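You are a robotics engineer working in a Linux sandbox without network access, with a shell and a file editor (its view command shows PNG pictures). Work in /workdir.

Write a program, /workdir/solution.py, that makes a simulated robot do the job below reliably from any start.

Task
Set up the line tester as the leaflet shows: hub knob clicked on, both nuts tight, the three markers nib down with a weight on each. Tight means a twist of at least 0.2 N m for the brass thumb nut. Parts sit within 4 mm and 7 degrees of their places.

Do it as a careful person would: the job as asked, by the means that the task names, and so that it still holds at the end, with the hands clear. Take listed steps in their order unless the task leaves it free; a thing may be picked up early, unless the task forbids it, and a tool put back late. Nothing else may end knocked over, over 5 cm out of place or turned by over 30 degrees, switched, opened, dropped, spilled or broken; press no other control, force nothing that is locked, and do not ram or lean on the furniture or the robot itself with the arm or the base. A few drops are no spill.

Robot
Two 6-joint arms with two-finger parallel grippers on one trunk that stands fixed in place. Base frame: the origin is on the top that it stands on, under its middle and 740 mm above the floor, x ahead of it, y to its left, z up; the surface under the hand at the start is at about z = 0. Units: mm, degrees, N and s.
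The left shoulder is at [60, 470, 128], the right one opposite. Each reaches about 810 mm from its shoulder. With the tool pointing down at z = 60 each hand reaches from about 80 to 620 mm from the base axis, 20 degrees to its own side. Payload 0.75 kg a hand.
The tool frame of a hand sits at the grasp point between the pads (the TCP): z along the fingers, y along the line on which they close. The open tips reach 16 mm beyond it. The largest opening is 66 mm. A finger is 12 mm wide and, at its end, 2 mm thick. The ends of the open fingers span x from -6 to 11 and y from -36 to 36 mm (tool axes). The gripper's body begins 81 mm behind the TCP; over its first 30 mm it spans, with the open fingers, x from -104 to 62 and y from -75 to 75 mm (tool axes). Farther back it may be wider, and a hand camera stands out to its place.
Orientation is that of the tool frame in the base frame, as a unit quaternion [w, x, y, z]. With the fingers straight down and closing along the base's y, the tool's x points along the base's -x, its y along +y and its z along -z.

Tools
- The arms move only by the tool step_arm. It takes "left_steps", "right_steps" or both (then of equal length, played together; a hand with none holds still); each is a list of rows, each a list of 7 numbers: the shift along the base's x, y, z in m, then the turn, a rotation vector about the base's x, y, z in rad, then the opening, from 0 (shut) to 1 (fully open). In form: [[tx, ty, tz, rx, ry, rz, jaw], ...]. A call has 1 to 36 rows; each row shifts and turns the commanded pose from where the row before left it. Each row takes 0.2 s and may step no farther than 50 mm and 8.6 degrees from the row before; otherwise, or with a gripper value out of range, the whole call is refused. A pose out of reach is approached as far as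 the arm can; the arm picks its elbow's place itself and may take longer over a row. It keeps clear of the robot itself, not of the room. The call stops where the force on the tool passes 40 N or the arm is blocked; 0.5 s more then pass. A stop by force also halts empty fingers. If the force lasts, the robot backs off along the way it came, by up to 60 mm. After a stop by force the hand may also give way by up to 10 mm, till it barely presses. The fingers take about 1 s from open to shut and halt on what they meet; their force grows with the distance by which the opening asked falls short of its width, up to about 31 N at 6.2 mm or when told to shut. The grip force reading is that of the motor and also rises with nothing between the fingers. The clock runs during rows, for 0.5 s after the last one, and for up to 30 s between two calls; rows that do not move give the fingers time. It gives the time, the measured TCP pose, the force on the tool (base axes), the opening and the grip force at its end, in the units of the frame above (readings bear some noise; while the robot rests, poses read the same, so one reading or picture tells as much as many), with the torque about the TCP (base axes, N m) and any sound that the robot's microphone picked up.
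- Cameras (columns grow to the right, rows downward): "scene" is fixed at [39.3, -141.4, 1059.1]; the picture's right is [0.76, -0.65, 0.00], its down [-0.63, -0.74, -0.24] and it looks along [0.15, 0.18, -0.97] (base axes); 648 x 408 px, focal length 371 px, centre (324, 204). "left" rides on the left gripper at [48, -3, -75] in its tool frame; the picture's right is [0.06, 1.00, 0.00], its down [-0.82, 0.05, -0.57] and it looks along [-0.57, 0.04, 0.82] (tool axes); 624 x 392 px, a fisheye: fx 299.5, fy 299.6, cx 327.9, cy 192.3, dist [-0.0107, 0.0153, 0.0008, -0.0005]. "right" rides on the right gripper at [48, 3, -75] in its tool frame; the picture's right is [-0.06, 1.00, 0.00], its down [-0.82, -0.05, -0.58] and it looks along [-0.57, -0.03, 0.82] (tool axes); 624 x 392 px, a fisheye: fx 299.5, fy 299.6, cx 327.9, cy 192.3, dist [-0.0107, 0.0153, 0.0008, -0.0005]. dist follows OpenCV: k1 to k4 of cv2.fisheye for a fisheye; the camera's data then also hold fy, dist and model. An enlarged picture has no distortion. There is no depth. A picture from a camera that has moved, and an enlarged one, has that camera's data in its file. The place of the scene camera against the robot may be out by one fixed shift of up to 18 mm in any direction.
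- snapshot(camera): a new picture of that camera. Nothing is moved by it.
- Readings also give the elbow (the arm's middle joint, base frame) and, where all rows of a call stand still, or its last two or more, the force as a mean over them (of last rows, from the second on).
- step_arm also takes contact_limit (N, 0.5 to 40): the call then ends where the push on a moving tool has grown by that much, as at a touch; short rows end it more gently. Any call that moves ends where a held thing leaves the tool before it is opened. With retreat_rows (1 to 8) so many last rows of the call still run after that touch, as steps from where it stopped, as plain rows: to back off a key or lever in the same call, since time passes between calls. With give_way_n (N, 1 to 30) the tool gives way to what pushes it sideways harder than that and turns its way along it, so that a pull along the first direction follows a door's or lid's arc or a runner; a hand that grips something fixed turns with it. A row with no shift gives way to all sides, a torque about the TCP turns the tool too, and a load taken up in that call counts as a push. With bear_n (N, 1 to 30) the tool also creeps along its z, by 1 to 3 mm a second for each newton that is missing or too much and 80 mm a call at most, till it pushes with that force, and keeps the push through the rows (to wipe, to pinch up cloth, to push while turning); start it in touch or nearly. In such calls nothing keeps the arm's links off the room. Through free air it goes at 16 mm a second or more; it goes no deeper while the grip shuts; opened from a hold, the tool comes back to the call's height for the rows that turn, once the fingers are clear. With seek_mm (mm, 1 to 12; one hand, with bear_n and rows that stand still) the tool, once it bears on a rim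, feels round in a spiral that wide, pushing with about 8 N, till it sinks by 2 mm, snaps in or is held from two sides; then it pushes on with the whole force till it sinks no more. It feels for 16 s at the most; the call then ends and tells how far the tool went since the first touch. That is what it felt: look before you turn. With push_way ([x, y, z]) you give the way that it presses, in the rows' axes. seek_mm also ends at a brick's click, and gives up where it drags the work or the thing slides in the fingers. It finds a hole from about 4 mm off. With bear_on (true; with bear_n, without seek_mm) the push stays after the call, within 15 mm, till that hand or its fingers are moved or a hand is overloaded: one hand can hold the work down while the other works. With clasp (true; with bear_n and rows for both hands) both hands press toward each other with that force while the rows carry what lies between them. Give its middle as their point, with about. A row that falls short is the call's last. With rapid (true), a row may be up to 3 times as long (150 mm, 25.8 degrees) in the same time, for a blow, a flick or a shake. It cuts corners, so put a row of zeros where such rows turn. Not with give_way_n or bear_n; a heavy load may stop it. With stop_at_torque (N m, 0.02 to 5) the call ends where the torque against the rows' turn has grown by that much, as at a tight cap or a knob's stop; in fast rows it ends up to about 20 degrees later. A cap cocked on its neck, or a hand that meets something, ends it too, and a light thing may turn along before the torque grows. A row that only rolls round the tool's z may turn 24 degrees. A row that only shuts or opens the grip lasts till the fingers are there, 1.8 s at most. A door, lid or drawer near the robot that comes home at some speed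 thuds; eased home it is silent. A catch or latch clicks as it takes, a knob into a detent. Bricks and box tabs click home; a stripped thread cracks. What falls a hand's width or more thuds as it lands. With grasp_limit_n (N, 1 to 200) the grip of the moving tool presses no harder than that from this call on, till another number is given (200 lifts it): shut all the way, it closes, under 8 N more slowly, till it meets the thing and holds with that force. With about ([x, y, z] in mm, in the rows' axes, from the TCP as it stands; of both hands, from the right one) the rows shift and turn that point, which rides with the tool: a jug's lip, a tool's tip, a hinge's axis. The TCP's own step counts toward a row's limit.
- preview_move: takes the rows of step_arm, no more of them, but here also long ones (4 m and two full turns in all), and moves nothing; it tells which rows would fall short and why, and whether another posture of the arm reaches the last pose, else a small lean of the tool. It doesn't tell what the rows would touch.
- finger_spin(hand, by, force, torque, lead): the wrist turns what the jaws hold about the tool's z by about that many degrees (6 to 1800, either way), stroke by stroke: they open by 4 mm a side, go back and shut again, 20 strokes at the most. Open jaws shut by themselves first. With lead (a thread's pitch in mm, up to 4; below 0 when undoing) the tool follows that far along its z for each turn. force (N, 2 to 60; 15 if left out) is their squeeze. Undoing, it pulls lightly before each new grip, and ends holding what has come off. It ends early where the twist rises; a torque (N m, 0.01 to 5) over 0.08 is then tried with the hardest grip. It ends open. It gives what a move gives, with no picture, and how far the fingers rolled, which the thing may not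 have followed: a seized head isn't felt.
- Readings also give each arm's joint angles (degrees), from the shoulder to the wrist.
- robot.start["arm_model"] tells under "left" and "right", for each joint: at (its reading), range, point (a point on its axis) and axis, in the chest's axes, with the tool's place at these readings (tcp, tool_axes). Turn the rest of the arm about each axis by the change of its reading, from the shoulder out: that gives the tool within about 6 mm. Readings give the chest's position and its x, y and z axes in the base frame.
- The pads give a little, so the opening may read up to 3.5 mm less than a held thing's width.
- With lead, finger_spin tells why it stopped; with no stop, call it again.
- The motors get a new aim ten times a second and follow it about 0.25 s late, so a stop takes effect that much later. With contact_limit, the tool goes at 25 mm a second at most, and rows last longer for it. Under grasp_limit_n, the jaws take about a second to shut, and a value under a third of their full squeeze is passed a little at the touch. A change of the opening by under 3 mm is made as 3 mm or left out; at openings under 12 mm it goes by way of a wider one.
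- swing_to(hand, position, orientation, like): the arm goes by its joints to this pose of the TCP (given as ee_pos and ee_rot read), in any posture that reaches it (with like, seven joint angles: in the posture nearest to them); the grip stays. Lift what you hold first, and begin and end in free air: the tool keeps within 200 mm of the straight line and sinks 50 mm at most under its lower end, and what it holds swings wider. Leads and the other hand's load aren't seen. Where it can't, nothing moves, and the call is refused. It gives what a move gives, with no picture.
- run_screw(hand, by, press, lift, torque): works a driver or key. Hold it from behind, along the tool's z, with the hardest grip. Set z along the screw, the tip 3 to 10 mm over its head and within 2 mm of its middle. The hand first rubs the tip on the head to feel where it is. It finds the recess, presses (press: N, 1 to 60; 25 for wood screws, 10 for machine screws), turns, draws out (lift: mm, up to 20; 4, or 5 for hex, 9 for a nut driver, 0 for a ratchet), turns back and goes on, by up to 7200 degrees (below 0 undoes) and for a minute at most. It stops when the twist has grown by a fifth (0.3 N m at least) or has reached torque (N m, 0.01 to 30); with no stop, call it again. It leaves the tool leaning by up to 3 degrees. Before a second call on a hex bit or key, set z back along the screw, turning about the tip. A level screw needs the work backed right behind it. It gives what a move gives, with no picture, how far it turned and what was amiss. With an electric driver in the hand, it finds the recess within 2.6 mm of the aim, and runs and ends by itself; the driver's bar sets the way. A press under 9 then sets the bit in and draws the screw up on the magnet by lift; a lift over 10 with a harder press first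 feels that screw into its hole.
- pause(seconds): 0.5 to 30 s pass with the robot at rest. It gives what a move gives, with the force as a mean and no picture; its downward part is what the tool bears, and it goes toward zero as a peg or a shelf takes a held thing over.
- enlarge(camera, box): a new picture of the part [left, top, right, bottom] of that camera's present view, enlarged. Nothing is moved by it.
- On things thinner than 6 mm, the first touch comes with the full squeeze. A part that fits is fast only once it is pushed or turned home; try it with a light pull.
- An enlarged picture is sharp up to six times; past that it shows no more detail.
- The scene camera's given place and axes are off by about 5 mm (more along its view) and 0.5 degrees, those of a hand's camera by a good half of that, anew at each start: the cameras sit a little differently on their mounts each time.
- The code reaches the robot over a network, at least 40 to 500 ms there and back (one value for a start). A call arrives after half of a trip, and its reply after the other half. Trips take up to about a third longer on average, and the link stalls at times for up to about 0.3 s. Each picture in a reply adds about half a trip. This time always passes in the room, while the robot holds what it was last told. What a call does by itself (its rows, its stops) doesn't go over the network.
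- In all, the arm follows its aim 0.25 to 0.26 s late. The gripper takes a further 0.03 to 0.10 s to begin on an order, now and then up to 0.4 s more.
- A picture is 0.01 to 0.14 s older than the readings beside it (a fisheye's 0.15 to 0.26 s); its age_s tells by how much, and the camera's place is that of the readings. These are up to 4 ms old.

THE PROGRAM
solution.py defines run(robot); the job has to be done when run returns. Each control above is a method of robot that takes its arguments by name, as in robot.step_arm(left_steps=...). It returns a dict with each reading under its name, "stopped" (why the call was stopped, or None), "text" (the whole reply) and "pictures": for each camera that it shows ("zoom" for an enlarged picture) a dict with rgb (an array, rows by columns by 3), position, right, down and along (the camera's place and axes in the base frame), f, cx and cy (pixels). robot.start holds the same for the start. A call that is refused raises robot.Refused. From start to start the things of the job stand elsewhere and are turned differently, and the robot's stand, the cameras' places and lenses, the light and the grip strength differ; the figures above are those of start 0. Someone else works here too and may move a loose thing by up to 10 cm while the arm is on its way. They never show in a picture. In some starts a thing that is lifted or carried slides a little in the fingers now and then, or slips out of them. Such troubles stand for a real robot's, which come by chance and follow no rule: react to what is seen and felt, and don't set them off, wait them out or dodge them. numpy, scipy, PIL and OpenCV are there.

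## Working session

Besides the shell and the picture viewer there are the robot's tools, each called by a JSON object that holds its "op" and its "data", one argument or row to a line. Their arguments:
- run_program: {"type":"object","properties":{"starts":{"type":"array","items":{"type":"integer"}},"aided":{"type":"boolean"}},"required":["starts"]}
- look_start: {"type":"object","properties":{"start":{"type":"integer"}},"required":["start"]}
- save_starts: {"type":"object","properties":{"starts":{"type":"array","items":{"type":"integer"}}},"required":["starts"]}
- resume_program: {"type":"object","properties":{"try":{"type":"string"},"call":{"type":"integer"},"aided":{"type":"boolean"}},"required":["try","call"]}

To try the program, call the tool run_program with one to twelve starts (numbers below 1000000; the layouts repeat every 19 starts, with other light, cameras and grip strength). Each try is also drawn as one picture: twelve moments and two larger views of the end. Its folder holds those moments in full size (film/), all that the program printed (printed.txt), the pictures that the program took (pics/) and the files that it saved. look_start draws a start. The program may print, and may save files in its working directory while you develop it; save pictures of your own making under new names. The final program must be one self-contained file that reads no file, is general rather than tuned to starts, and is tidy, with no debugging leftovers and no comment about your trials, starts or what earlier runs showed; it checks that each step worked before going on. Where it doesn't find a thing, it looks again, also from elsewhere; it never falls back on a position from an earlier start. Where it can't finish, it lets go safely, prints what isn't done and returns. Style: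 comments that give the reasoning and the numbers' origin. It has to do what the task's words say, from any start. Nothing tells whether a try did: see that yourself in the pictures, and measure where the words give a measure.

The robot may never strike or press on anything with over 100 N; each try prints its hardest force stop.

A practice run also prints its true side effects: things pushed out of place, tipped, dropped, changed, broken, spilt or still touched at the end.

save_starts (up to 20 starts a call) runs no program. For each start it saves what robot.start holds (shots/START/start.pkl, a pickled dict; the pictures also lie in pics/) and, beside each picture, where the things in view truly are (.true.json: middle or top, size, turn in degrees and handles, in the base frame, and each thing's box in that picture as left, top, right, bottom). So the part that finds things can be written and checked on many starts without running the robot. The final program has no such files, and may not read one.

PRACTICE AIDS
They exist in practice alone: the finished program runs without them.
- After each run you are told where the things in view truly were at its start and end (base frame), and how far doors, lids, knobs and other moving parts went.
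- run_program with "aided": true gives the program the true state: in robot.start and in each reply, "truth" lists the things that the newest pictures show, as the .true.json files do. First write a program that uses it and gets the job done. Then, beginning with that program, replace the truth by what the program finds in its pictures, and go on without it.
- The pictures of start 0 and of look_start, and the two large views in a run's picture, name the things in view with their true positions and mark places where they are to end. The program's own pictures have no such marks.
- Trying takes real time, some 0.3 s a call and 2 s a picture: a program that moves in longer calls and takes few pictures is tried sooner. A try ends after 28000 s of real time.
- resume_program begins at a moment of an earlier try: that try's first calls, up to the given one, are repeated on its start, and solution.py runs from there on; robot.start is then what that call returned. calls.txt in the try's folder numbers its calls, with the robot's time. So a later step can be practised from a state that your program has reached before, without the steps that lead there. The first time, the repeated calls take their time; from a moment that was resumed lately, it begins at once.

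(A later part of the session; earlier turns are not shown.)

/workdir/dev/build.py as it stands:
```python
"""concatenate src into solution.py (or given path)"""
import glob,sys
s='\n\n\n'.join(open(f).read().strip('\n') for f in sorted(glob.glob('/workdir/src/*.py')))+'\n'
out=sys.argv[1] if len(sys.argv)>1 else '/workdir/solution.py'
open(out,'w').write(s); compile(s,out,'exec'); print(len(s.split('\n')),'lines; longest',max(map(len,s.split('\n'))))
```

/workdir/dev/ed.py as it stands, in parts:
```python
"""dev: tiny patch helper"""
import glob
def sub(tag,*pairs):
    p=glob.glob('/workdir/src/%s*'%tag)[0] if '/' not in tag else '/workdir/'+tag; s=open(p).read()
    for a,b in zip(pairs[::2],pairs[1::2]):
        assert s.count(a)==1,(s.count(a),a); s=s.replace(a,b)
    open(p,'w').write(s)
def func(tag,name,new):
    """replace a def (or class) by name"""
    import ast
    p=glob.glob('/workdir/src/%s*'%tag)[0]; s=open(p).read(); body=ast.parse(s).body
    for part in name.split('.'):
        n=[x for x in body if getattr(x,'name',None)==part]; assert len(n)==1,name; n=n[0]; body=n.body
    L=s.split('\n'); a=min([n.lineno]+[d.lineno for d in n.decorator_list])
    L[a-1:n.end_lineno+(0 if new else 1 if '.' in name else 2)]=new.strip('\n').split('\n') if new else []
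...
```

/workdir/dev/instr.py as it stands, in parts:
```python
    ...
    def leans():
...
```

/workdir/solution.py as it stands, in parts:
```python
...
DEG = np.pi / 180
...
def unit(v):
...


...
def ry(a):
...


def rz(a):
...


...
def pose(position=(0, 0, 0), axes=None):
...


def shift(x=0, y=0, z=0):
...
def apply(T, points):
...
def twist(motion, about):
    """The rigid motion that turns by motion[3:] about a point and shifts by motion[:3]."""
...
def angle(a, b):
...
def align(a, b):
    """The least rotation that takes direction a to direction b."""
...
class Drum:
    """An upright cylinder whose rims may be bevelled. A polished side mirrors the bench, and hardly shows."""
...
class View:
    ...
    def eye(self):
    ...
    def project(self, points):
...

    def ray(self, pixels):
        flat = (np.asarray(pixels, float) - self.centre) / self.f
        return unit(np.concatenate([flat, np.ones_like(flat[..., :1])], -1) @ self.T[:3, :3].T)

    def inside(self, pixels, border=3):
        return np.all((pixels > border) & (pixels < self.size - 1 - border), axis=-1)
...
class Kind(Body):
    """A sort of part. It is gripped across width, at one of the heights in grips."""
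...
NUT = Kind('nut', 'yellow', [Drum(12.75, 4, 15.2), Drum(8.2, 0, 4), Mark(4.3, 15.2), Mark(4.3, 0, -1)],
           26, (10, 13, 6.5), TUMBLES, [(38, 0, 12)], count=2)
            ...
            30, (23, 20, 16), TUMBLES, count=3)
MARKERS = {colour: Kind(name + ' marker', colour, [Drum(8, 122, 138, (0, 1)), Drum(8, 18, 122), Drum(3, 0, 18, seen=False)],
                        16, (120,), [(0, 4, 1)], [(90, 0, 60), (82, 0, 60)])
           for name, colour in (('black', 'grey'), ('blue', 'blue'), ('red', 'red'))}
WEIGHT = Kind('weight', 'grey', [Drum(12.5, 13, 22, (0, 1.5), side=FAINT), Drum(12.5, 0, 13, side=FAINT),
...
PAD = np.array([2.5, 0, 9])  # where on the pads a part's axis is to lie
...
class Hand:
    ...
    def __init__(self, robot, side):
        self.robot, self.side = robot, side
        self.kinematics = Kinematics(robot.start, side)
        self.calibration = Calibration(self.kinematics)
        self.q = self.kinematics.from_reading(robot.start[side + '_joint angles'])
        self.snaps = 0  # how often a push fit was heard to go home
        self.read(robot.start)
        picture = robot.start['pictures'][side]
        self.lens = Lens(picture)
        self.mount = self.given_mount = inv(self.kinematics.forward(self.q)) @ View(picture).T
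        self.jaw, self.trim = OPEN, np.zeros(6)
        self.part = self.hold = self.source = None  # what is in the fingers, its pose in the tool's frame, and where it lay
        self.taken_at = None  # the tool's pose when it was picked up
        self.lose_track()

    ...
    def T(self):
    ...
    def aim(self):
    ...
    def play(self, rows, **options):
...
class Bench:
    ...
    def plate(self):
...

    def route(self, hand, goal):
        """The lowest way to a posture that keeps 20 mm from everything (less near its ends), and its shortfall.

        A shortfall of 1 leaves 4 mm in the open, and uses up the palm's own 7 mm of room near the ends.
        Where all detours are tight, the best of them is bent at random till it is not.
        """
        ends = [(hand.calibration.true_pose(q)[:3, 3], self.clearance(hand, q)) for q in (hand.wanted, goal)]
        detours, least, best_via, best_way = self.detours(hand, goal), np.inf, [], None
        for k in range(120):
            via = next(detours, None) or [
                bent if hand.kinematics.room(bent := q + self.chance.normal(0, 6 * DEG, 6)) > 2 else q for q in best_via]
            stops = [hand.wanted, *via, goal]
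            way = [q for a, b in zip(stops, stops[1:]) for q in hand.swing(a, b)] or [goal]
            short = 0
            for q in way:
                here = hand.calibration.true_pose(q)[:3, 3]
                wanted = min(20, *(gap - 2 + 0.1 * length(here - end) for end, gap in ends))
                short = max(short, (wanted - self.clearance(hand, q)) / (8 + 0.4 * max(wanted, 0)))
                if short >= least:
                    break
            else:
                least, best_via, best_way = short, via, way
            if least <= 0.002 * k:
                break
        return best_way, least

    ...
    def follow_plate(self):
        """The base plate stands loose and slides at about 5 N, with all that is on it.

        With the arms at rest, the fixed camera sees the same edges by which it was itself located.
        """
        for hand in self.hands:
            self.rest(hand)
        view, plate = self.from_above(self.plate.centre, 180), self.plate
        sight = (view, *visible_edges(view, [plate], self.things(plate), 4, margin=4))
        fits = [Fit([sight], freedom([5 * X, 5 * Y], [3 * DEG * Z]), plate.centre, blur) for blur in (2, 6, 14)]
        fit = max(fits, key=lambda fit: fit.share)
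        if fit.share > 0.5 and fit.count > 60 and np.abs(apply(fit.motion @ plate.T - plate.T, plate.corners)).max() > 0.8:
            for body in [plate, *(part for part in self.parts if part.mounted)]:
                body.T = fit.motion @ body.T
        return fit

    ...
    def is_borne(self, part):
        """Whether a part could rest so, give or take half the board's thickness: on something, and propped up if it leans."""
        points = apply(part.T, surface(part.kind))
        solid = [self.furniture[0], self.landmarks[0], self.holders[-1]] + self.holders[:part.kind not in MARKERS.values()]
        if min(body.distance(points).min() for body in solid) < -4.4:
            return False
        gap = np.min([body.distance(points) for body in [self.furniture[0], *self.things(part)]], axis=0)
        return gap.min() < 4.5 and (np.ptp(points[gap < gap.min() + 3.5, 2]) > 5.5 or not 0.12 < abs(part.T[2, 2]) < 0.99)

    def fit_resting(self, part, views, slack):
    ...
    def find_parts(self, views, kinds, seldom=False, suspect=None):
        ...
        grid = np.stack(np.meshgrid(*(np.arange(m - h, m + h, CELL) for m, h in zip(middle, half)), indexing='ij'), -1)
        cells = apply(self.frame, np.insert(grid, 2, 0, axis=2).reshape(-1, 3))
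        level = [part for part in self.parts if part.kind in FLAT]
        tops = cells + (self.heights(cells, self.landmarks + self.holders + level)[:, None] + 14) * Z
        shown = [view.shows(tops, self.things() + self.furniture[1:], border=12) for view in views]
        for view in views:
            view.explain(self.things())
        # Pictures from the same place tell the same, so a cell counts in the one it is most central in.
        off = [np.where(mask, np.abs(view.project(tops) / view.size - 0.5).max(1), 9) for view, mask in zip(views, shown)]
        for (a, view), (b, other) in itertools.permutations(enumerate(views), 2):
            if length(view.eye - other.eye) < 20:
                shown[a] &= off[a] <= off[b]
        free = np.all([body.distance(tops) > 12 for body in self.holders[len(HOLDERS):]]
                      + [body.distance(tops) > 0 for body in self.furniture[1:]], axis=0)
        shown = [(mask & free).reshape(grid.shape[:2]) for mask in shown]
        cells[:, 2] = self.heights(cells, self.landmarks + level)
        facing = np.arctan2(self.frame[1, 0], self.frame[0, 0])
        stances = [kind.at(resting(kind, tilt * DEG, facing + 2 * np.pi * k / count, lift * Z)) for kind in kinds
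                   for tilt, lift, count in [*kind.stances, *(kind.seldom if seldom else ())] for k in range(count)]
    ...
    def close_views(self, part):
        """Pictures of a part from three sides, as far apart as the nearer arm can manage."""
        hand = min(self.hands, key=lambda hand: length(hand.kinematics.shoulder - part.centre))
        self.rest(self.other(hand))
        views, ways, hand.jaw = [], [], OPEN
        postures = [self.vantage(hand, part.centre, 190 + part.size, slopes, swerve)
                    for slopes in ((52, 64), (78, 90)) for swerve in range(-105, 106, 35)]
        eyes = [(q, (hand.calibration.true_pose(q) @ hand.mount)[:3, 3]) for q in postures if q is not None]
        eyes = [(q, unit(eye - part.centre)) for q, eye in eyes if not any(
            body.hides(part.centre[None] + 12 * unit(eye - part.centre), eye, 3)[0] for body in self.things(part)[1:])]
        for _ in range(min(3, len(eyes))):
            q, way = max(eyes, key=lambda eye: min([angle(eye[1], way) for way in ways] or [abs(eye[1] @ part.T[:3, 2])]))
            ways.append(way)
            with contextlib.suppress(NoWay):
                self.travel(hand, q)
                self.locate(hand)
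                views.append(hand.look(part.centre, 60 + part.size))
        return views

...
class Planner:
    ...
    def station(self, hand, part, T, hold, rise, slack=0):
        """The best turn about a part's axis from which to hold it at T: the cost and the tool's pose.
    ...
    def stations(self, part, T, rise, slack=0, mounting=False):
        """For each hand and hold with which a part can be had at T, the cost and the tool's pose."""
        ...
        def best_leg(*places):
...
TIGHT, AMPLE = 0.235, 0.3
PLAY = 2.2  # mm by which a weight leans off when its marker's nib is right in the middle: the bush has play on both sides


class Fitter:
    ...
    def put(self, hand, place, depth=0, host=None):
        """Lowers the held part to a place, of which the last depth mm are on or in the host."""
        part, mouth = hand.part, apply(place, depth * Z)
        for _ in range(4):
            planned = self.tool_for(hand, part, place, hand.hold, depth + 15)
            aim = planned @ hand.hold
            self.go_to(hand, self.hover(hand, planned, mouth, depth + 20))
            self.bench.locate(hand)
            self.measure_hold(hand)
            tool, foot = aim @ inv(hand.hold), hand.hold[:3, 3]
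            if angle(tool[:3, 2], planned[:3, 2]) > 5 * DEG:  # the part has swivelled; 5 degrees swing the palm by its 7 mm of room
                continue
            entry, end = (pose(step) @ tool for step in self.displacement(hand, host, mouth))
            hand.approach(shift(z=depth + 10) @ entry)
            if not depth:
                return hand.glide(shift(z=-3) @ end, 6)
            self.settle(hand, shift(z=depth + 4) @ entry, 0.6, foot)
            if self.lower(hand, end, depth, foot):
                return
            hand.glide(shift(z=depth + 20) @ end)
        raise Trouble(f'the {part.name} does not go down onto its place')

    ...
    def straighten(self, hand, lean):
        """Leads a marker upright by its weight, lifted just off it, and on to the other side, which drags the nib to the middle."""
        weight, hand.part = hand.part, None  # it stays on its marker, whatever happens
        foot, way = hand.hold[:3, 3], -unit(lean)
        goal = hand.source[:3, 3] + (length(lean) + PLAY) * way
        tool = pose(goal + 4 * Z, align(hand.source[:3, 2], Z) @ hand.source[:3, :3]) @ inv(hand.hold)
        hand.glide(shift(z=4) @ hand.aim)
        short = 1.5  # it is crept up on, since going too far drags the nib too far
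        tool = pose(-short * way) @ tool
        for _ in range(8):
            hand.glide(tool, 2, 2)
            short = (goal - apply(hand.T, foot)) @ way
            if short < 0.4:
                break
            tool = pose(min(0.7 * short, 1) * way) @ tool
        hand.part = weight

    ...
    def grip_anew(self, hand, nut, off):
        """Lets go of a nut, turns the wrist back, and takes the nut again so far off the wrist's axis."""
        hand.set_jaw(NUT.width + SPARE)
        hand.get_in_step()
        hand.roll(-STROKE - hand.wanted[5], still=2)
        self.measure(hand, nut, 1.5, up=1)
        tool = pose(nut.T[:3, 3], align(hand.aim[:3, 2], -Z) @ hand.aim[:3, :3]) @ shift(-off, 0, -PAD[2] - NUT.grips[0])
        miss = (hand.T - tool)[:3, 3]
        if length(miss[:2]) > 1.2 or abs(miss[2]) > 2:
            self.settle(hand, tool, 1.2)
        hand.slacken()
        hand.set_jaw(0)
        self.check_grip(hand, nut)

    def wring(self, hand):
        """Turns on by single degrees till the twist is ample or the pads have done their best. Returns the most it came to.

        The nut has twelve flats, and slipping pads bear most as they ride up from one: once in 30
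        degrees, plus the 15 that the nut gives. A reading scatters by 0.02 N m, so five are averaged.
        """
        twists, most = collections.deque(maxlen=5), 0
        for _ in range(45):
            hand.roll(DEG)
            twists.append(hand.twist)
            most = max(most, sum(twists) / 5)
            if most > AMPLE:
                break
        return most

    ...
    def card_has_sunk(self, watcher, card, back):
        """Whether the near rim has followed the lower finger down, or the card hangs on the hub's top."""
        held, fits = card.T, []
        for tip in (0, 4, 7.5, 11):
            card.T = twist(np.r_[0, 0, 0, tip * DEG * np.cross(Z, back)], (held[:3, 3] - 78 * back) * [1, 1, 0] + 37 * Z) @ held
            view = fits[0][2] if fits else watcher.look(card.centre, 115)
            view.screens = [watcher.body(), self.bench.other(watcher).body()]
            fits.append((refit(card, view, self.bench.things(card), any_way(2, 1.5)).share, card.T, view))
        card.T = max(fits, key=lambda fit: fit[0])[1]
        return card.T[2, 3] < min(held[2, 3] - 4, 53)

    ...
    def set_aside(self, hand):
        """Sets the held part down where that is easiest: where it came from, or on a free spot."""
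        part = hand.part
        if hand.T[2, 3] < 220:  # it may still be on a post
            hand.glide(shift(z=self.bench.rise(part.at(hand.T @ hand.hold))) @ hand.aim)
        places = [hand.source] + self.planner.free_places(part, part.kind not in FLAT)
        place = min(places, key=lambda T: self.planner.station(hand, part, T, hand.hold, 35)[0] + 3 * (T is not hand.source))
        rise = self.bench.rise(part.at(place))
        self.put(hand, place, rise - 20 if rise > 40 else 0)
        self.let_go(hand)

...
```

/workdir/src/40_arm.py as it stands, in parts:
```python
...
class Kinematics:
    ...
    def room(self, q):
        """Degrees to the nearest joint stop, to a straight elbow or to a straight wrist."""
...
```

```bash
cd /workdir && grep -n "\.ray(" -r src dev/*.py | head; sed -n 140,260p src/45_hand.py; cat src/60_plan.py
```

```text
    def follow(self, postures, still=1):
        """Goes through the postures, one a row, with the command set ahead by droop and friction."""
        rows = []
        for q in postures:
            self.heading = np.clip(self.heading + (q - self.wanted) / (0.1 * DEG), -1, 1)
            command = self.kinematics.forward(q - droop(q) + self.heading * self.DRAG + self.trim)
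            step = difference(command, self.command)
            count = int(max(length(step[:3]) / 48, length(step[3:]) / (8.4 * DEG))) + 1
            rows += [step * [1e-3, 1e-3, 1e-3, 1, 1, 1] / count] * count
            self.wanted, self.command = q, command
        return self.play(rows + [np.zeros(6)] * still)

    def swing(self, a, b, pace=22):
        """Postures from a to b, on average about pace mm apart at the hand, slow at both ends."""
        span = length((b - a) * [450, 450, 350, 200, 200, 220])
        return [a + (b - a) * share for share in eased(int(span / pace) + 2)] if span > 0.5 else []

    def joints_for(self, T, near=None):
        q = self.calibration.joints_for(T, self.wanted if near is None else near)
        if self.kinematics.room(q) < -3:
            raise Trouble(f'a pose is out of the {self.side} arm\'s reach')
        return q

    def glide(self, T, pace=8, still=1):
        """Moves the tool straight to T."""
        start = self.aim
        step = difference(T, start)
        count = int((length(step[:3]) + 150 * length(step[3:])) / pace) + 2
        return self.follow([self.joints_for(between(start, T, share)) for share in eased(count)], still)

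    def approach(self, T, run_up=12):
        """Comes down to T from run_up mm above it, and returns by how much the tool missed it.

        A joint with friction ends in the same place only if it comes from the same side. So each
        gets a short run-up in the sense in which it is to go on, and what it misses by is added
        to its command from then on.
        """
        q = self.joints_for(T)
        run = q - self.joints_for(shift(z=run_up) @ T, q)
        run = np.where(run < 0, -1, 1) * np.maximum(np.abs(run), 0.4 * DEG)
        self.follow(self.swing(self.wanted, q - run, 14) + [q - run * rest for rest in (1, 0.6, 0.3, 0.1, 0)], 2)
        # Only part of it: the encoders count in steps of 0.09 degrees, which is 0.7 mm at the hand.
        self.trim = np.clip(self.trim + 0.6 * (q - self.q), -2 * DEG, 2 * DEG)
        return difference(self.T, T)

    def slacken(self):
        """Takes the allowance for friction out of the command, so that the arm follows what it holds."""
        self.heading = np.zeros(6)
        self.follow([self.wanted], 0)

    def roll(self, turn, pace=23, still=0, **options):
        """Turns the last joint alone, pace degrees a row. Returns whether it got there before a twist stopped it."""
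        count, axis = int(abs(turn) / DEG / pace) + 1, self.command[:3, 2]
        self.command, self.wanted = self.command @ pose(axes=rz(turn)), self.wanted + turn * np.eye(6)[5]
        return not self.play([np.r_[0, 0, 0, axis * turn / count]] * count + [np.zeros(6)] * still, **options)['stopped']

    def set_jaw(self, opening):
        self.jaw = float(np.clip(opening, 0, OPEN))
        return self.play([np.zeros(6)] * 2)

    def body(self):
        return gripper(round(self.width)).at(self.T)

    def links(self):
        """The upper arm and the forearm, as generous drums."""
        joints = [self.kinematics.shoulder, *self.kinematics.chain(self.q)[:2]]
        return [LINK.at(pose(a, align(Z, b - a))) for a, b in zip(joints, joints[1:])]

    def skin(self, q, opening):
        """Points on the gripper and in the forearm at a posture, and the room that each wants."""
        T = self.calibration.true_pose(q)
        points, room = gripper_skin(round(opening))
        forearm = np.linspace(self.kinematics.chain(q)[0], apply(T, -HAND * Z), 9)
        return np.vstack([apply(T, points), forearm]), np.r_[room, np.full(9, 50)]

    def look(self, point, radius):
        """A picture of so many mm round a point."""
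        local = apply(inv(self.T @ self.mount), point)
        return self.picture(local, np.clip(radius / max(local[2], 1), 0.17, 0.95))

    def picture(self, direction, half):
        view = View(self.robot.enlarge(camera=self.side, box=self.lens.box(direction, half))['pictures']['zoom'])
        q = self.kinematics.inverse(view.T @ inv(self.given_mount), self.q)
        self.q = self.q if q is None else q
        self.calibration.move_to(self.q)
        return self.place(view)

    def place(self, view):
        view.T = self.T @ self.mount
        if self.part:
            self.part.T = self.T @ self.hold
        view.screens = [self.body()]
        return view

    def find_own_fingers(self):
        """The camera sits some mm off its given place; the fingertips' outline tells where."""
        sights = []
        for opening in (20, OPEN):
            self.set_jaw(opening)
            view = self.look(apply(self.T, 10 * Z), 52)
            view.T = self.given_mount
            near, far = (np.array([x, self.width / 2 - 0.16, 15.6]) for x in (8.5, -1.5))
            outer = near + 1.7 * Y
            outline = [(near, far), (near, outer), (far, far + (-7.2, 2, -20)), (outer, outer + (3.3, 10.5, -20))]
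            edges = [line(a * (1, side, 1), b * (1, side, 1), 1.2) for a, b in outline for side in (-1, 1)]
            sights.append((view, *map(np.vstack, zip(*edges))))
        fits = []
        for offset in itertools.product((-2.5, 0, 2.5), (-2.5, 0, 2.5), (-2, 2)):
            start = pose(self.given_mount[:3, :3] @ offset)
            fit = Fit([(v, apply(start, p), t) for v, p, t in sights], any_way(3, 0.1), self.given_mount[:3, 3], 7)
            fits.append((fit.share, fit.motion @ start))
        share, motion = max(fits, key=lambda entry: entry[0])
        if share > 0.7:
            self.mount = inv(motion) @ self.given_mount
        return share > 0.7


LINK = Body([Drum(55, -40, 340, seen=False)])
# ---------------------------------------------------------------------------
# Planning: which hand takes a part, how, and where it is set down in between.
# ---------------------------------------------------------------------------

SPARE = 10  # the jaws open this much wider than a part: five times the hand's error on each side
# The card is wider than the jaws, so it is pinched 7 mm inside its rim. The jaws come on at one
# opening, and let it down onto the turntable at another, the widest that clears the turntable.
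CARD_GRIP, CARD_TAKE, CARD_LEAVE = 73, 22, 40


@functools.lru_cache(None)
def holds(kind):
    """Poses of a part in the tool's frame: its axis crosses the pads, at every 10 degrees, the first from straight above.

    A small part that lies where its sides are out of reach can still be had by its ends.
    """
    spins = (90, -90) if kind is BRIDGE else (0,)
    endwise = [pose(PAD, rot(side * 90 * DEG * X)) @ pose(-kind.middle) for side in (-1, 1) if kind.size < 40]
    return [pose(PAD * (Z if kind is NUT and not pitch else 1), ry((180 + pitch) * DEG) @ rz(spin * DEG)) @ shift(z=-grip)
            for pitch in range(0, 360, 10) for grip in kind.grips for spin in spins] + endwise


def suits(hand, kind, hold):
    """Whether a part can be mounted in a hold.

    A nut is spun about the tool's z. A weight must find its marker by sight alone, so the camera
    has to look down within 46 degrees.
    """
    return hold is holds(NUT)[0] if kind is NUT else kind is not WEIGHT or (inv(hold) @ hand.mount)[2, 2] < -0.69


def rim_grip(side, pitch=0):
    """The tool's pose on the card's rim, pointing at its middle, with the camera on one side."""
    return pose((-CARD_GRIP, 0, 1), ry((90 + pitch) * DEG) @ rz(side * 90 * DEG)) @ pose(-PAD)


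def backward(tool):
    """The level direction in which a slanting tool is drawn back."""
    return -unit(tool[:3, 2] * [1, 1, 0])


class Planner:
    def __init__(self, bench):
        self.bench = bench
        self.failed = []  # tool poses at which something went wrong

    def reach(self, hand, tools, near, slack=0):
        """The cost of keeping near the joints' stops or a failed pose along these poses, and their postures."""
        postures = []
        for tool in tools:
            near = hand.calibration.joints_for(tool, near, 1)
            postures.append(near)
            if hand.kinematics.room(near) < 3 - slack:
                return np.inf, None
        room = min(map(hand.kinematics.room, postures))
        shunned = sum(np.exp(-length(difference(tools[0], T) / (50, 50, 150, 0.5, 0.5, 0.5)) ** 2) for T in self.failed)
        return 4 * np.exp(-room / 6) + 0.1 * (abs(near[3]) + abs(near[5])) + 3 * shunned, postures

    def squeeze(self, hand, q, offsets, opening, obstacles, slack):
        """The cost of coming near to things, with the hand in a posture and shifted from there."""
        points, room = hand.skin(q, opening)
        gaps = self.bench.gaps(np.vstack([points + offset for offset in offsets]), np.tile(room, len(offsets)), obstacles)
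        return 3 * np.exp(-gaps / 2.5).sum() if gaps.min() > 0.4 - slack else np.inf

    def roomiest(self, hand, options, *setting):
        """The cost and tool pose of the best option: (cost so far, posture, tool pose, offsets on its way in)."""
        best = np.inf, None
        for cost, q, tool, offsets in sorted(options, key=lambda option: option[0]):
            if cost + 0.4 < best[0] and cost + self.squeeze(hand, q, offsets[:1], *setting) < best[0]:
                cost += self.squeeze(hand, q, offsets, *setting)
                best = min(best, (cost, tool), key=lambda entry: entry[0])
        return best

    def station(self, hand, part, T, hold, rise, slack=0):
        """The best turn about a part's axis from which to hold it at T: the cost and the tool's pose.

        slack (mm, and degrees at the joints) is given up once the part is held, since no hold is quite as planned.
        """
        options = []
        for spin in range(0, 1 if part.kind is BRIDGE else 360, 15):
            tool = T @ pose(axes=rz(spin * DEG)) @ inv(hold)
            if tool[2, 2] < 0.04 * slack - 0.42 and abs(tool[2, 1]) < 0.3 + 0.05 * slack:
                cost, postures = self.reach(hand, (tool, shift(z=rise) @ tool), hand.REST, slack)
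                # A steep tool is steadier, and a camera that looks down sees more of the board.
                cost += 2.5 * (1 + tool[2, 2]) + 3 * abs(tool[2, 1]) + 3 * abs(hold[1, 2]) + 1 + (tool @ hand.mount)[2, 2]
                if postures:
                    options.append((cost, postures[0], tool, np.outer((0, 14, 30), Z)))
        obstacles = self.bench.things(part) + self.bench.furniture + [part.at(T)]
        return self.roomiest(hand, options, min(OPEN, span(part, hold) + SPARE), obstacles, slack)

    def card_station(self, hand, T, grips, opening, left_out, slack=0):
        """The best side from which to hold the card at T, in one of these grips."""
        options = []
        for heading, (rank, grip) in itertools.product(range(0, 360, 6), enumerate(grips)):
            tool = T @ pose(axes=rz(heading * DEG)) @ grip
            back = backward(tool)
            offsets = [-3 * Z, 15 * back, 30 * back, 25 * Z]
            cost, postures = self.reach(hand, (tool, pose(30 * back) @ tool, shift(z=70) @ tool), hand.LEVEL, slack)
            if postures:
                options.append((cost + 1.2 * rank, postures[0], tool, offsets))
        obstacles = [body for body in self.bench.things() + self.bench.furniture if body not in left_out]
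        return self.roomiest(hand, options, opening, obstacles, slack)

    def card_place(self, hand, seat, hold, left_out, slack=0):
        """The fingers' rail reaches 75 mm under the card, so the card goes on tilted, far rim first."""
        grips = [pose((0, 0, 80 * np.sin(tilt * DEG)), ry(tilt * DEG)) @ inv(hold) for tilt in (10.5, 12, 13.5, 15)]
        return self.card_station(hand, seat, grips, CARD_LEAVE, left_out, slack)

    def card_leg(self, card, seat, left_out=()):
        """Cost, hand, hold and the tool's pose at the pick."""
        legs = []
        for hand, side in itertools.product(self.bench.hands, (-1, 1)):
            grips, hold = [rim_grip(side, pitch) for pitch in (14, 24, 28, 32, 36)], inv(rim_grip(side))
            cost, tool = self.card_station(hand, card.T, grips, CARD_TAKE, [card, *left_out])
            if tool is not None:
                legs.append((cost + self.card_place(hand, seat, hold, [card, *left_out])[0], hand, hold, tool))
        return min(legs, key=lambda leg: leg[0], default=(np.inf,))

    def stations(self, part, T, rise, slack=0, mounting=False):
        """For each hand and hold with which a part can be had at T, the cost and the tool's pose."""
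        found = {(hand, k): self.station(hand, part, T, hold, rise, slack) for hand in self.bench.hands
                 for k, hold in enumerate(holds(part.kind)) if not mounting or suits(hand, part.kind, hold)}
        return {key: entry for key, entry in found.items() if entry[1] is not None}

    def free_spots(self, part, wishes):
        """For each wished point, a level and roomy place near it."""
        bench = self.bench
        spots = apply(bench.frame, list(itertools.product(range(-240, 130, 12), range(-432, 433, 12), [0])))
        rim = circle(part.size + 10, 0, 8)[0]
        around = np.array([bench.heights(spots + step, bench.landmarks + bench.holders[:len(HOLDERS)]) for step in rim])
        spots = (spots + around[0][:, None] * Z)[(np.ptp(around, axis=0) < 1) & (around[0] < BOARD_TOP + 1)]
        room = np.min([body.distance(spots + 15 * Z) for body in bench.things(part)[2:] + bench.furniture[1:]], axis=0)
        spots, room = spots[room > part.size + 10], np.minimum(room[room > part.size + 10], 55 + part.size)
        best = {np.argmax(room - 0.2 * np.linalg.norm(spots - wish, axis=1)) for wish in wishes if len(spots)}
        return spots[list(best)]

    def free_places(self, part, lying):
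        """Poses in which a part could be set down, near where it is or where both arms reach."""
        stances = [(0, 0)] * (part.kind not in MARKERS.values()) + [(90, heading) for heading in range(0, 360, 45)] * lying
        wishes = [part.centre, *(np.array([260, y, 0]) for y in (0, -110, 110))]
        return [resting(part.kind, tilt * DEG, heading * DEG, spot)
                for spot in self.free_spots(part, wishes) for tilt, heading in stances]

    def first_leg(self, part, seat, rise, slack=0):
        """Cost, hand, hold, the tool's pose at the pick, and the part's next place on its way to the seat.

        A part that neither hand can take there in one hold is set down on the way, standing or
        lying, and taken anew: that passes it to the other hand, or turns it over.
        """
        toppled = bool(part.T[2, 2] < 0.5)
        starts = [part.T] + [end_for_end(part).T] * (part.kind in (RING, SLEEVE) and toppled)
        picks = [self.stations(part, T, self.bench.rise(part), slack) for T in starts]
        onward = [(0, seat, self.stations(part, seat, rise, slack, mounting=True))]

        def best_leg(*places):
            legs = [(4 + rest + cost + there[key][0], key[0], holds(part.kind)[key[1]], tool, T)
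                    for stations in places for rest, T, there in onward
                    for key, (cost, tool) in stations.items() if key in there]
            return min(legs, key=lambda leg: leg[0], default=(np.inf,))

        if best_leg(*picks)[0] > 10 + min((cost for stations in picks for cost, _ in stations.values()), default=np.inf):
            stops = [(T, self.stations(part, T, 35)) for T in self.free_places(part, toppled)]
            for _ in range(2):
                onward = onward[:1] + [(best_leg(stations)[0], T, stations) for T, stations in stops]
        return best_leg(*picks)
```

```bash
cd /workdir && cp -r src tmp/src_ctx8 && cat > /tmp/e.py <<'E'
from ed import *
sub('20','''    def ray(self, pixels):
        flat = (np.asarray(pixels, float) - self.centre) / self.f
        return unit(np.concatenate([flat, np.ones_like(flat[..., :1])], -1) @ self.T[:3, :3].T)

''','')
sub('30','''MARKERS = {colour: Kind(name + ' marker', colour, [Drum(8, 122, 138, (0, 1)), Drum(8, 18, 122), Drum(3, 0, 18, seen=False)],
''','''MARKERS = {colour: Kind(name + ' marker', colour,
                        [Drum(8, 122, 138, (0, 1)), Drum(8, 18, 122), Drum(3, 0, 18, seen=False)],
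''')
sub('45','''        self.part = self.hold = self.source = None  # what is in the fingers, its pose in the tool's frame, and where it lay
        self.taken_at = None  # the tool's pose when it was picked up
''','''        self.part = self.hold = None  # what is in the fingers, and its pose in the tool's frame
        self.source = self.taken_at = None  # its pose and the tool's when it was picked up
''','''        return not self.play([np.r_[0, 0, 0, axis * turn / count]] * count + [np.zeros(6)] * still, **options)['stopped']
''','''        rows = [np.r_[0, 0, 0, axis * turn / count]] * count + [np.zeros(6)] * still
        return not self.play(rows, **options)['stopped']
''')
sub('50','''        for k in range(120):
            via = next(detours, None) or [
                bent if hand.kinematics.room(bent := q + self.chance.normal(0, 6 * DEG, 6)) > 2 else q for q in best_via]
''','''        for k in range(120):
            via = next(detours, None) or [self.bent(hand, q) for q in best_via]
''','''    def route(self, hand, goal):''','''    def bent(self, hand, q):
        other = q + self.chance.normal(0, 6 * DEG, 6)
        return other if hand.kinematics.room(other) > 2 else q

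    def route(self, hand, goal):''',
'''        if fit.share > 0.5 and fit.count > 60 and np.abs(apply(fit.motion @ plate.T - plate.T, plate.corners)).max() > 0.8:
''','''        moved = np.abs(apply(fit.motion @ plate.T - plate.T, plate.corners)).max()
        if fit.share > 0.5 and fit.count > 60 and moved > 0.8:
''','''        """Whether a part could rest so, give or take half the board's thickness: on something, and propped up if it leans."""
''','''        """Whether a part rests on something, propped up if it leans, give or take half the board's thickness."""
''','''        solid = [self.furniture[0], self.landmarks[0], self.holders[-1]] + self.holders[:part.kind not in MARKERS.values()]
''','''        solid = [self.furniture[0], self.landmarks[0], self.holders[-1]]  # the top, the board and the leaflet
        if part.kind not in MARKERS.values():
            solid.append(self.holders[0])  # only markers stand in the block
''','''        return gap.min() < 4.5 and (np.ptp(points[gap < gap.min() + 3.5, 2]) > 5.5 or not 0.12 < abs(part.T[2, 2]) < 0.99)
''','''        propped = np.ptp(points[gap < gap.min() + 3.5, 2]) > 5.5
        return gap.min() < 4.5 and (propped or not 0.12 < abs(part.T[2, 2]) < 0.99)
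''','''        off = [np.where(mask, np.abs(view.project(tops) / view.size - 0.5).max(1), 9) for view, mask in zip(views, shown)]
''','''        off = [np.where(mask, np.abs(view.project(tops) / view.size - 0.5).max(1), 9)
               for view, mask in zip(views, shown)]
''','''            q, way = max(eyes, key=lambda eye: min([angle(eye[1], way) for way in ways] or [abs(eye[1] @ part.T[:3, 2])]))
''','''            q, way = max(eyes, key=lambda eye: min((angle(eye[1], way) for way in ways),
                                                   default=abs(eye[1] @ part.T[:3, 2])))
''')
sub('60','''    """Poses of a part in the tool's frame: its axis crosses the pads, at every 10 degrees, the first from straight above.
''','''    """Poses of a part in the tool's frame: its axis crosses the pads, at every 10 degrees from straight above on.
''','''    return [pose(PAD * (Z if kind is NUT and not pitch else 1), ry((180 + pitch) * DEG) @ rz(spin * DEG)) @ shift(z=-grip)
            for pitch in''','''    return [pose(PAD * (Z if kind is NUT and not pitch else 1), ry((180 + pitch) * DEG) @ rz(spin * DEG))
            @ shift(z=-grip) for pitch in''',
'''        gaps = self.bench.gaps(np.vstack([points + offset for offset in offsets]), np.tile(room, len(offsets)), obstacles)
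''','''        points, room = np.vstack([points + offset for offset in offsets]), np.tile(room, len(offsets))
        gaps = self.bench.gaps(points, room, obstacles)
''','''                cost += 2.5 * (1 + tool[2, 2]) + 3 * abs(tool[2, 1]) + 3 * abs(hold[1, 2]) + 1 + (tool @ hand.mount)[2, 2]
''','''                cost += 2.5 * (1 + tool[2, 2]) + 3 * abs(tool[2, 1]) + 3 * abs(hold[1, 2])
                cost += 1 + (tool @ hand.mount)[2, 2]
''','''        stances = [(0, 0)] * (part.kind not in MARKERS.values()) + [(90, heading) for heading in range(0, 360, 45)] * lying
''','''        stances = [] if part.kind in MARKERS.values() else [(0, 0)]
        stances += [(90, heading) for heading in range(0, 360, 45) if lying]
''','''        if best_leg(*picks)[0] > 10 + min((cost for stations in picks for cost, _ in stations.values()), default=np.inf):
''','''        easiest = min((cost for stations in picks for cost, _ in stations.values()), default=np.inf)
        if best_leg(*picks)[0] > 10 + easiest:
''')
sub('70','''PLAY = 2.2  # mm by which a weight leans off when its marker's nib is right in the middle: the bush has play on both sides
''','''PLAY = 2.2  # mm by which the bush's play lets a weight lean off when its marker's nib is right in the middle
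''','''            if angle(tool[:3, 2], planned[:3, 2]) > 5 * DEG:  # the part has swivelled; 5 degrees swing the palm by its 7 mm of room
                continue
''','''            if angle(tool[:3, 2], planned[:3, 2]) > 5 * DEG:
                continue  # the part has swivelled; 5 degrees swing the palm by its 7 mm of room
''','''        """Leads a marker upright by its weight, lifted just off it, and on to the other side, which drags the nib to the middle."""
''','''        """Leads a marker by its weight, lifted just off it, to the other side, which drags the nib to the middle."""
''','''        tool = pose(nut.T[:3, 3], align(hand.aim[:3, 2], -Z) @ hand.aim[:3, :3]) @ shift(-off, 0, -PAD[2] - NUT.grips[0])
''','''        plumb = align(hand.aim[:3, 2], -Z) @ hand.aim[:3, :3]
        tool = pose(nut.T[:3, 3], plumb) @ shift(-off, 0, -PAD[2] - NUT.grips[0])
''','''        """Turns on by single degrees till the twist is ample or the pads have done their best. Returns the most it came to.
''','''        """Turns on by single degrees till the twist is ample or the pads have done their best. Returns its peak.
''','''        held, fits = card.T, []
        for tip in (0, 4, 7.5, 11):
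            card.T = twist(np.r_[0, 0, 0, tip * DEG * np.cross(Z, back)], (held[:3, 3] - 78 * back) * [1, 1, 0] + 37 * Z) @ held
''','''        held, fits = card.T, []
        far_rim = (held[:3, 3] - 78 * back) * [1, 1, 0] + 37 * Z
        for tip in (0, 4, 7.5, 11):
            card.T = twist(np.r_[0, 0, 0, tip * DEG * np.cross(Z, back)], far_rim) @ held
''','''        place = min(places, key=lambda T: self.planner.station(hand, part, T, hand.hold, 35)[0] + 3 * (T is not hand.source))
''','''        costs = [self.planner.station(hand, part, T, hand.hold, 35)[0] + 3 * (T is not hand.source) for T in places]
        place = places[np.argmin(costs)]
''')
E
dev/py /tmp/e.py; dev/py dev/build.py; python3 -c "
import importlib.util as u
s=u.spec_from_file_location('s','/workdir/solution.py'); m=u.module_from_spec(s); s.loader.exec_module(m); print(m.run)"; grep -n -i -E "open\(|start [0-9]|trial|\btry [0-9]|runs? [0-9]" solution.py; cat src/40_arm.py | head -150
```

```text
2352 lines; longest 120
<function run at 0x7f5c0e058b80>
# ---------------------------------------------------------------------------
# The arm: kinematics, what its readings truly mean, and its moves.
# ---------------------------------------------------------------------------

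UPPER_ARM, FOREARM, HAND = np.array([59.55, 0, 300]), 300.0, 199.7  # from robot.start['arm_model']


class Kinematics:
    """Waist, shoulder, elbow, forearm roll, wrist pitch and tool roll, signed as on the right arm."""

    def __init__(self, start, side):
        model = start['arm_model'][side]
        self.shoulder = np.round(np.add(start['chest position'], model['point'][1]))
        self.signs = np.array([1, 0, 0, 1, 0, 1]) * (np.sign(model['axis'][0][2]) - 1) + 1
        self.limits = np.sort(np.delete(model['range'], 2, axis=0) * self.signs[:, None]) * DEG

    def from_reading(self, degrees):
        return np.delete(degrees, 2) * self.signs * DEG

    def to_reading(self, q):
        return np.insert(q * self.signs / DEG, 2, 0).tolist()

    def chain(self, q, longer=(0, 0)):
        """Elbow, wrist and tool pose."""
        R = rz(q[0]) @ ry(q[1])
        elbow = self.shoulder + R @ (UPPER_ARM + longer[0] * Z)
        R = R @ ry(q[2])
        wrist = elbow + R[:, 2] * (FOREARM + longer[1])
        R = R @ rz(q[3]) @ ry(q[4]) @ rz(q[5])
        return elbow, wrist, pose(wrist + R[:, 2] * HAND, R)

    def forward(self, q):
        return self.chain(q)[2]

    def inverse(self, T, near=None):
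        """Joint angles for a tool pose, or None out of reach. The wrist bends down, or as in near."""
        wrist = T[:3, 3] - T[:3, 2] * HAND - self.shoulder
        upper, crook = np.hypot(UPPER_ARM[0], UPPER_ARM[2]), np.arctan2(UPPER_ARM[0], UPPER_ARM[2])
        cosine = (wrist @ wrist - upper ** 2 - FOREARM ** 2) / (2 * upper * FOREARM)
        if abs(cosine) > 1:
            return None
        waist, elbow = np.arctan2(wrist[1], wrist[0]), np.arccos(cosine)
        lean = (np.arctan2(np.hypot(wrist[0], wrist[1]), wrist[2])
                - np.arctan2(FOREARM * np.sin(elbow), upper + FOREARM * cosine))
        M = (rz(waist) @ ry(lean + elbow)).T @ T[:3, :3]
        q = np.array([waist, lean - crook, elbow + crook, np.arctan2(M[1, 2], M[0, 2]),
                      np.arccos(np.clip(M[2, 2], -1, 1)), np.arctan2(M[2, 1], -M[2, 0])])
        if near is not None and near[4] < 0:
            q = q * [1, 1, 1, 1, -1, 1] + np.pi * np.array([0, 0, 0, 1, 0, 1])
        return q if near is None else near + (q - near + np.pi) % (2 * np.pi) - np.pi

    def room(self, q):
        """Degrees to the nearest joint stop, to a straight elbow or to a straight wrist."""
        if q is None:
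            return -99.0
        stops = min((q - self.limits[:, 0]).min(), (self.limits[:, 1] - q).min())
        return min(stops / DEG, (q[2] / DEG - 24) * 0.6, abs(q[4]) / DEG - 14)


class Calibration:
    """Where the tool truly is for a given reading: a Kalman filter fed by the hand's camera.

    The state: six joint offsets, the sag of shoulder, elbow and wrist, two link lengths, the
    arm's place against the tester, the tool's seat on the wrist, and a local rest that is
    forgotten as the arm moves on.
    """

    LOCAL = np.r_[[0.7] * 3, [0.15 * DEG] * 3]
    DOUBT = np.r_[[2.5 * DEG] * 6, [0.7 * DEG] * 3, 3, 3, 12, 12, 2, [1] * 3, [0.4 * DEG] * 3, LOCAL]

    def __init__(self, kinematics):
        self.kinematics, self.where = kinematics, None
        self.state, self.covariance = np.zeros(len(self.DOUBT)), np.diag(self.DOUBT ** 2)

    def lasting_state(self):
        return np.r_[self.state[:20], np.zeros(6)]

    def true_pose(self, q, state=None):
        s = self.state if state is None else state
        sag = s[6:9] * [np.sin(q[1] + 0.2) + 0.6 * np.sin(q[1] + q[2]), np.sin(q[1] + q[2]),
                        np.cos(q[1] + q[2]) * np.sin(q[4]) + np.sin(q[1] + q[2]) * np.cos(q[3]) * np.cos(q[4])]
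        T = self.kinematics.chain(q + s[:6] + [0, sag[0], sag[1], 0, sag[2], 0], s[9:11])[2]
        T = pose(s[11:14]) @ T @ pose(s[14:17], rot(s[17:20]))
        return twist(s[20:], T[:3, 3]) @ T

    def joints_for(self, T, near=None, rounds=3):
        """The joint readings at which the tool truly has this pose, or None out of reach."""
        aim = T
        for _ in range(rounds):
            q = self.kinematics.inverse(aim, near)
            if q is None:
                return None
            aim = aim @ inv(self.true_pose(q)) @ T
        return self.kinematics.inverse(aim, q)

    def move_to(self, q):
        kept = 1.0 if self.where is None else np.exp(-length((q - self.where) * [1, 1, 1, 0.5, 0.5, 0.3]) / 0.6)
        scale = np.r_[np.ones(20), np.full(6, kept)]
        self.state, self.where = self.state * scale, q
        self.covariance = self.covariance * np.outer(scale, scale)
        self.covariance[20:, 20:] += np.diag(self.LOCAL ** 2) * (1.03 - kept ** 2)

    def rates(self, q):
        T = self.true_pose(q)
        return np.array([difference(self.true_pose(q, self.state + step), T) / step.max()
                         for step in np.diag(self.DOUBT * 1e-3)]).T

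    def doubt(self, q):
        """The expected error of the tool's pose, as the freedom of a fit."""
        H = self.rates(q)
        return np.linalg.cholesky(H @ self.covariance @ H.T).T

    def learn(self, q, seen, spread):
        before = self.state
        spread = spread + np.diag(np.r_[[0.1] * 3, [0.02 * DEG] * 3] ** 2)
        for _ in range(3):
            H = self.rates(q)
            gain = self.covariance @ H.T @ np.linalg.inv(H @ self.covariance @ H.T + spread)
            self.state = before + gain @ (difference(seen, self.true_pose(q)) + H @ (self.state - before))
        rest = np.eye(len(before)) - gain @ H
        self.covariance = rest @ self.covariance @ rest.T + gain @ spread @ gain.T


class Lens:
    """Turns a wanted field of view into the box that enlarge takes."""

    def __init__(self, picture):
        self.focal = np.array([picture['f'], picture.get('fy', picture['f'])])
        self.centre = np.array([picture['cx'], picture['cy']])
        self.size = np.array(np.shape(picture['rgb'])[1::-1])
        self.fisheye = picture.get('model') == 'fisheye'

    def box(self, direction, half):
        """A flat box about a direction in the camera's axes; the picture comes back taller."""
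        middle = direction[:2] / max(direction[2], 0.2 * length(direction))
        flat = middle + np.array([[-half, 0], [0, 0], [half, 0]])
        if self.fisheye:
            radius = np.linalg.norm(flat, axis=1, keepdims=True) + 1e-9
            flat = flat * np.arctan(radius) / radius
        pixels = flat * self.focal + self.centre
        row = np.clip((pixels[:, 1].min() + pixels[:, 1].max()) / 2, 1, self.size[1] - 1)
        left = np.clip(pixels[0, 0], 0, self.size[0] - 40)
        right = np.clip(pixels[2, 0], left + 40, self.size[0])
        return [int(round(v)) for v in (left, row - 1, right, row + 1)]
```

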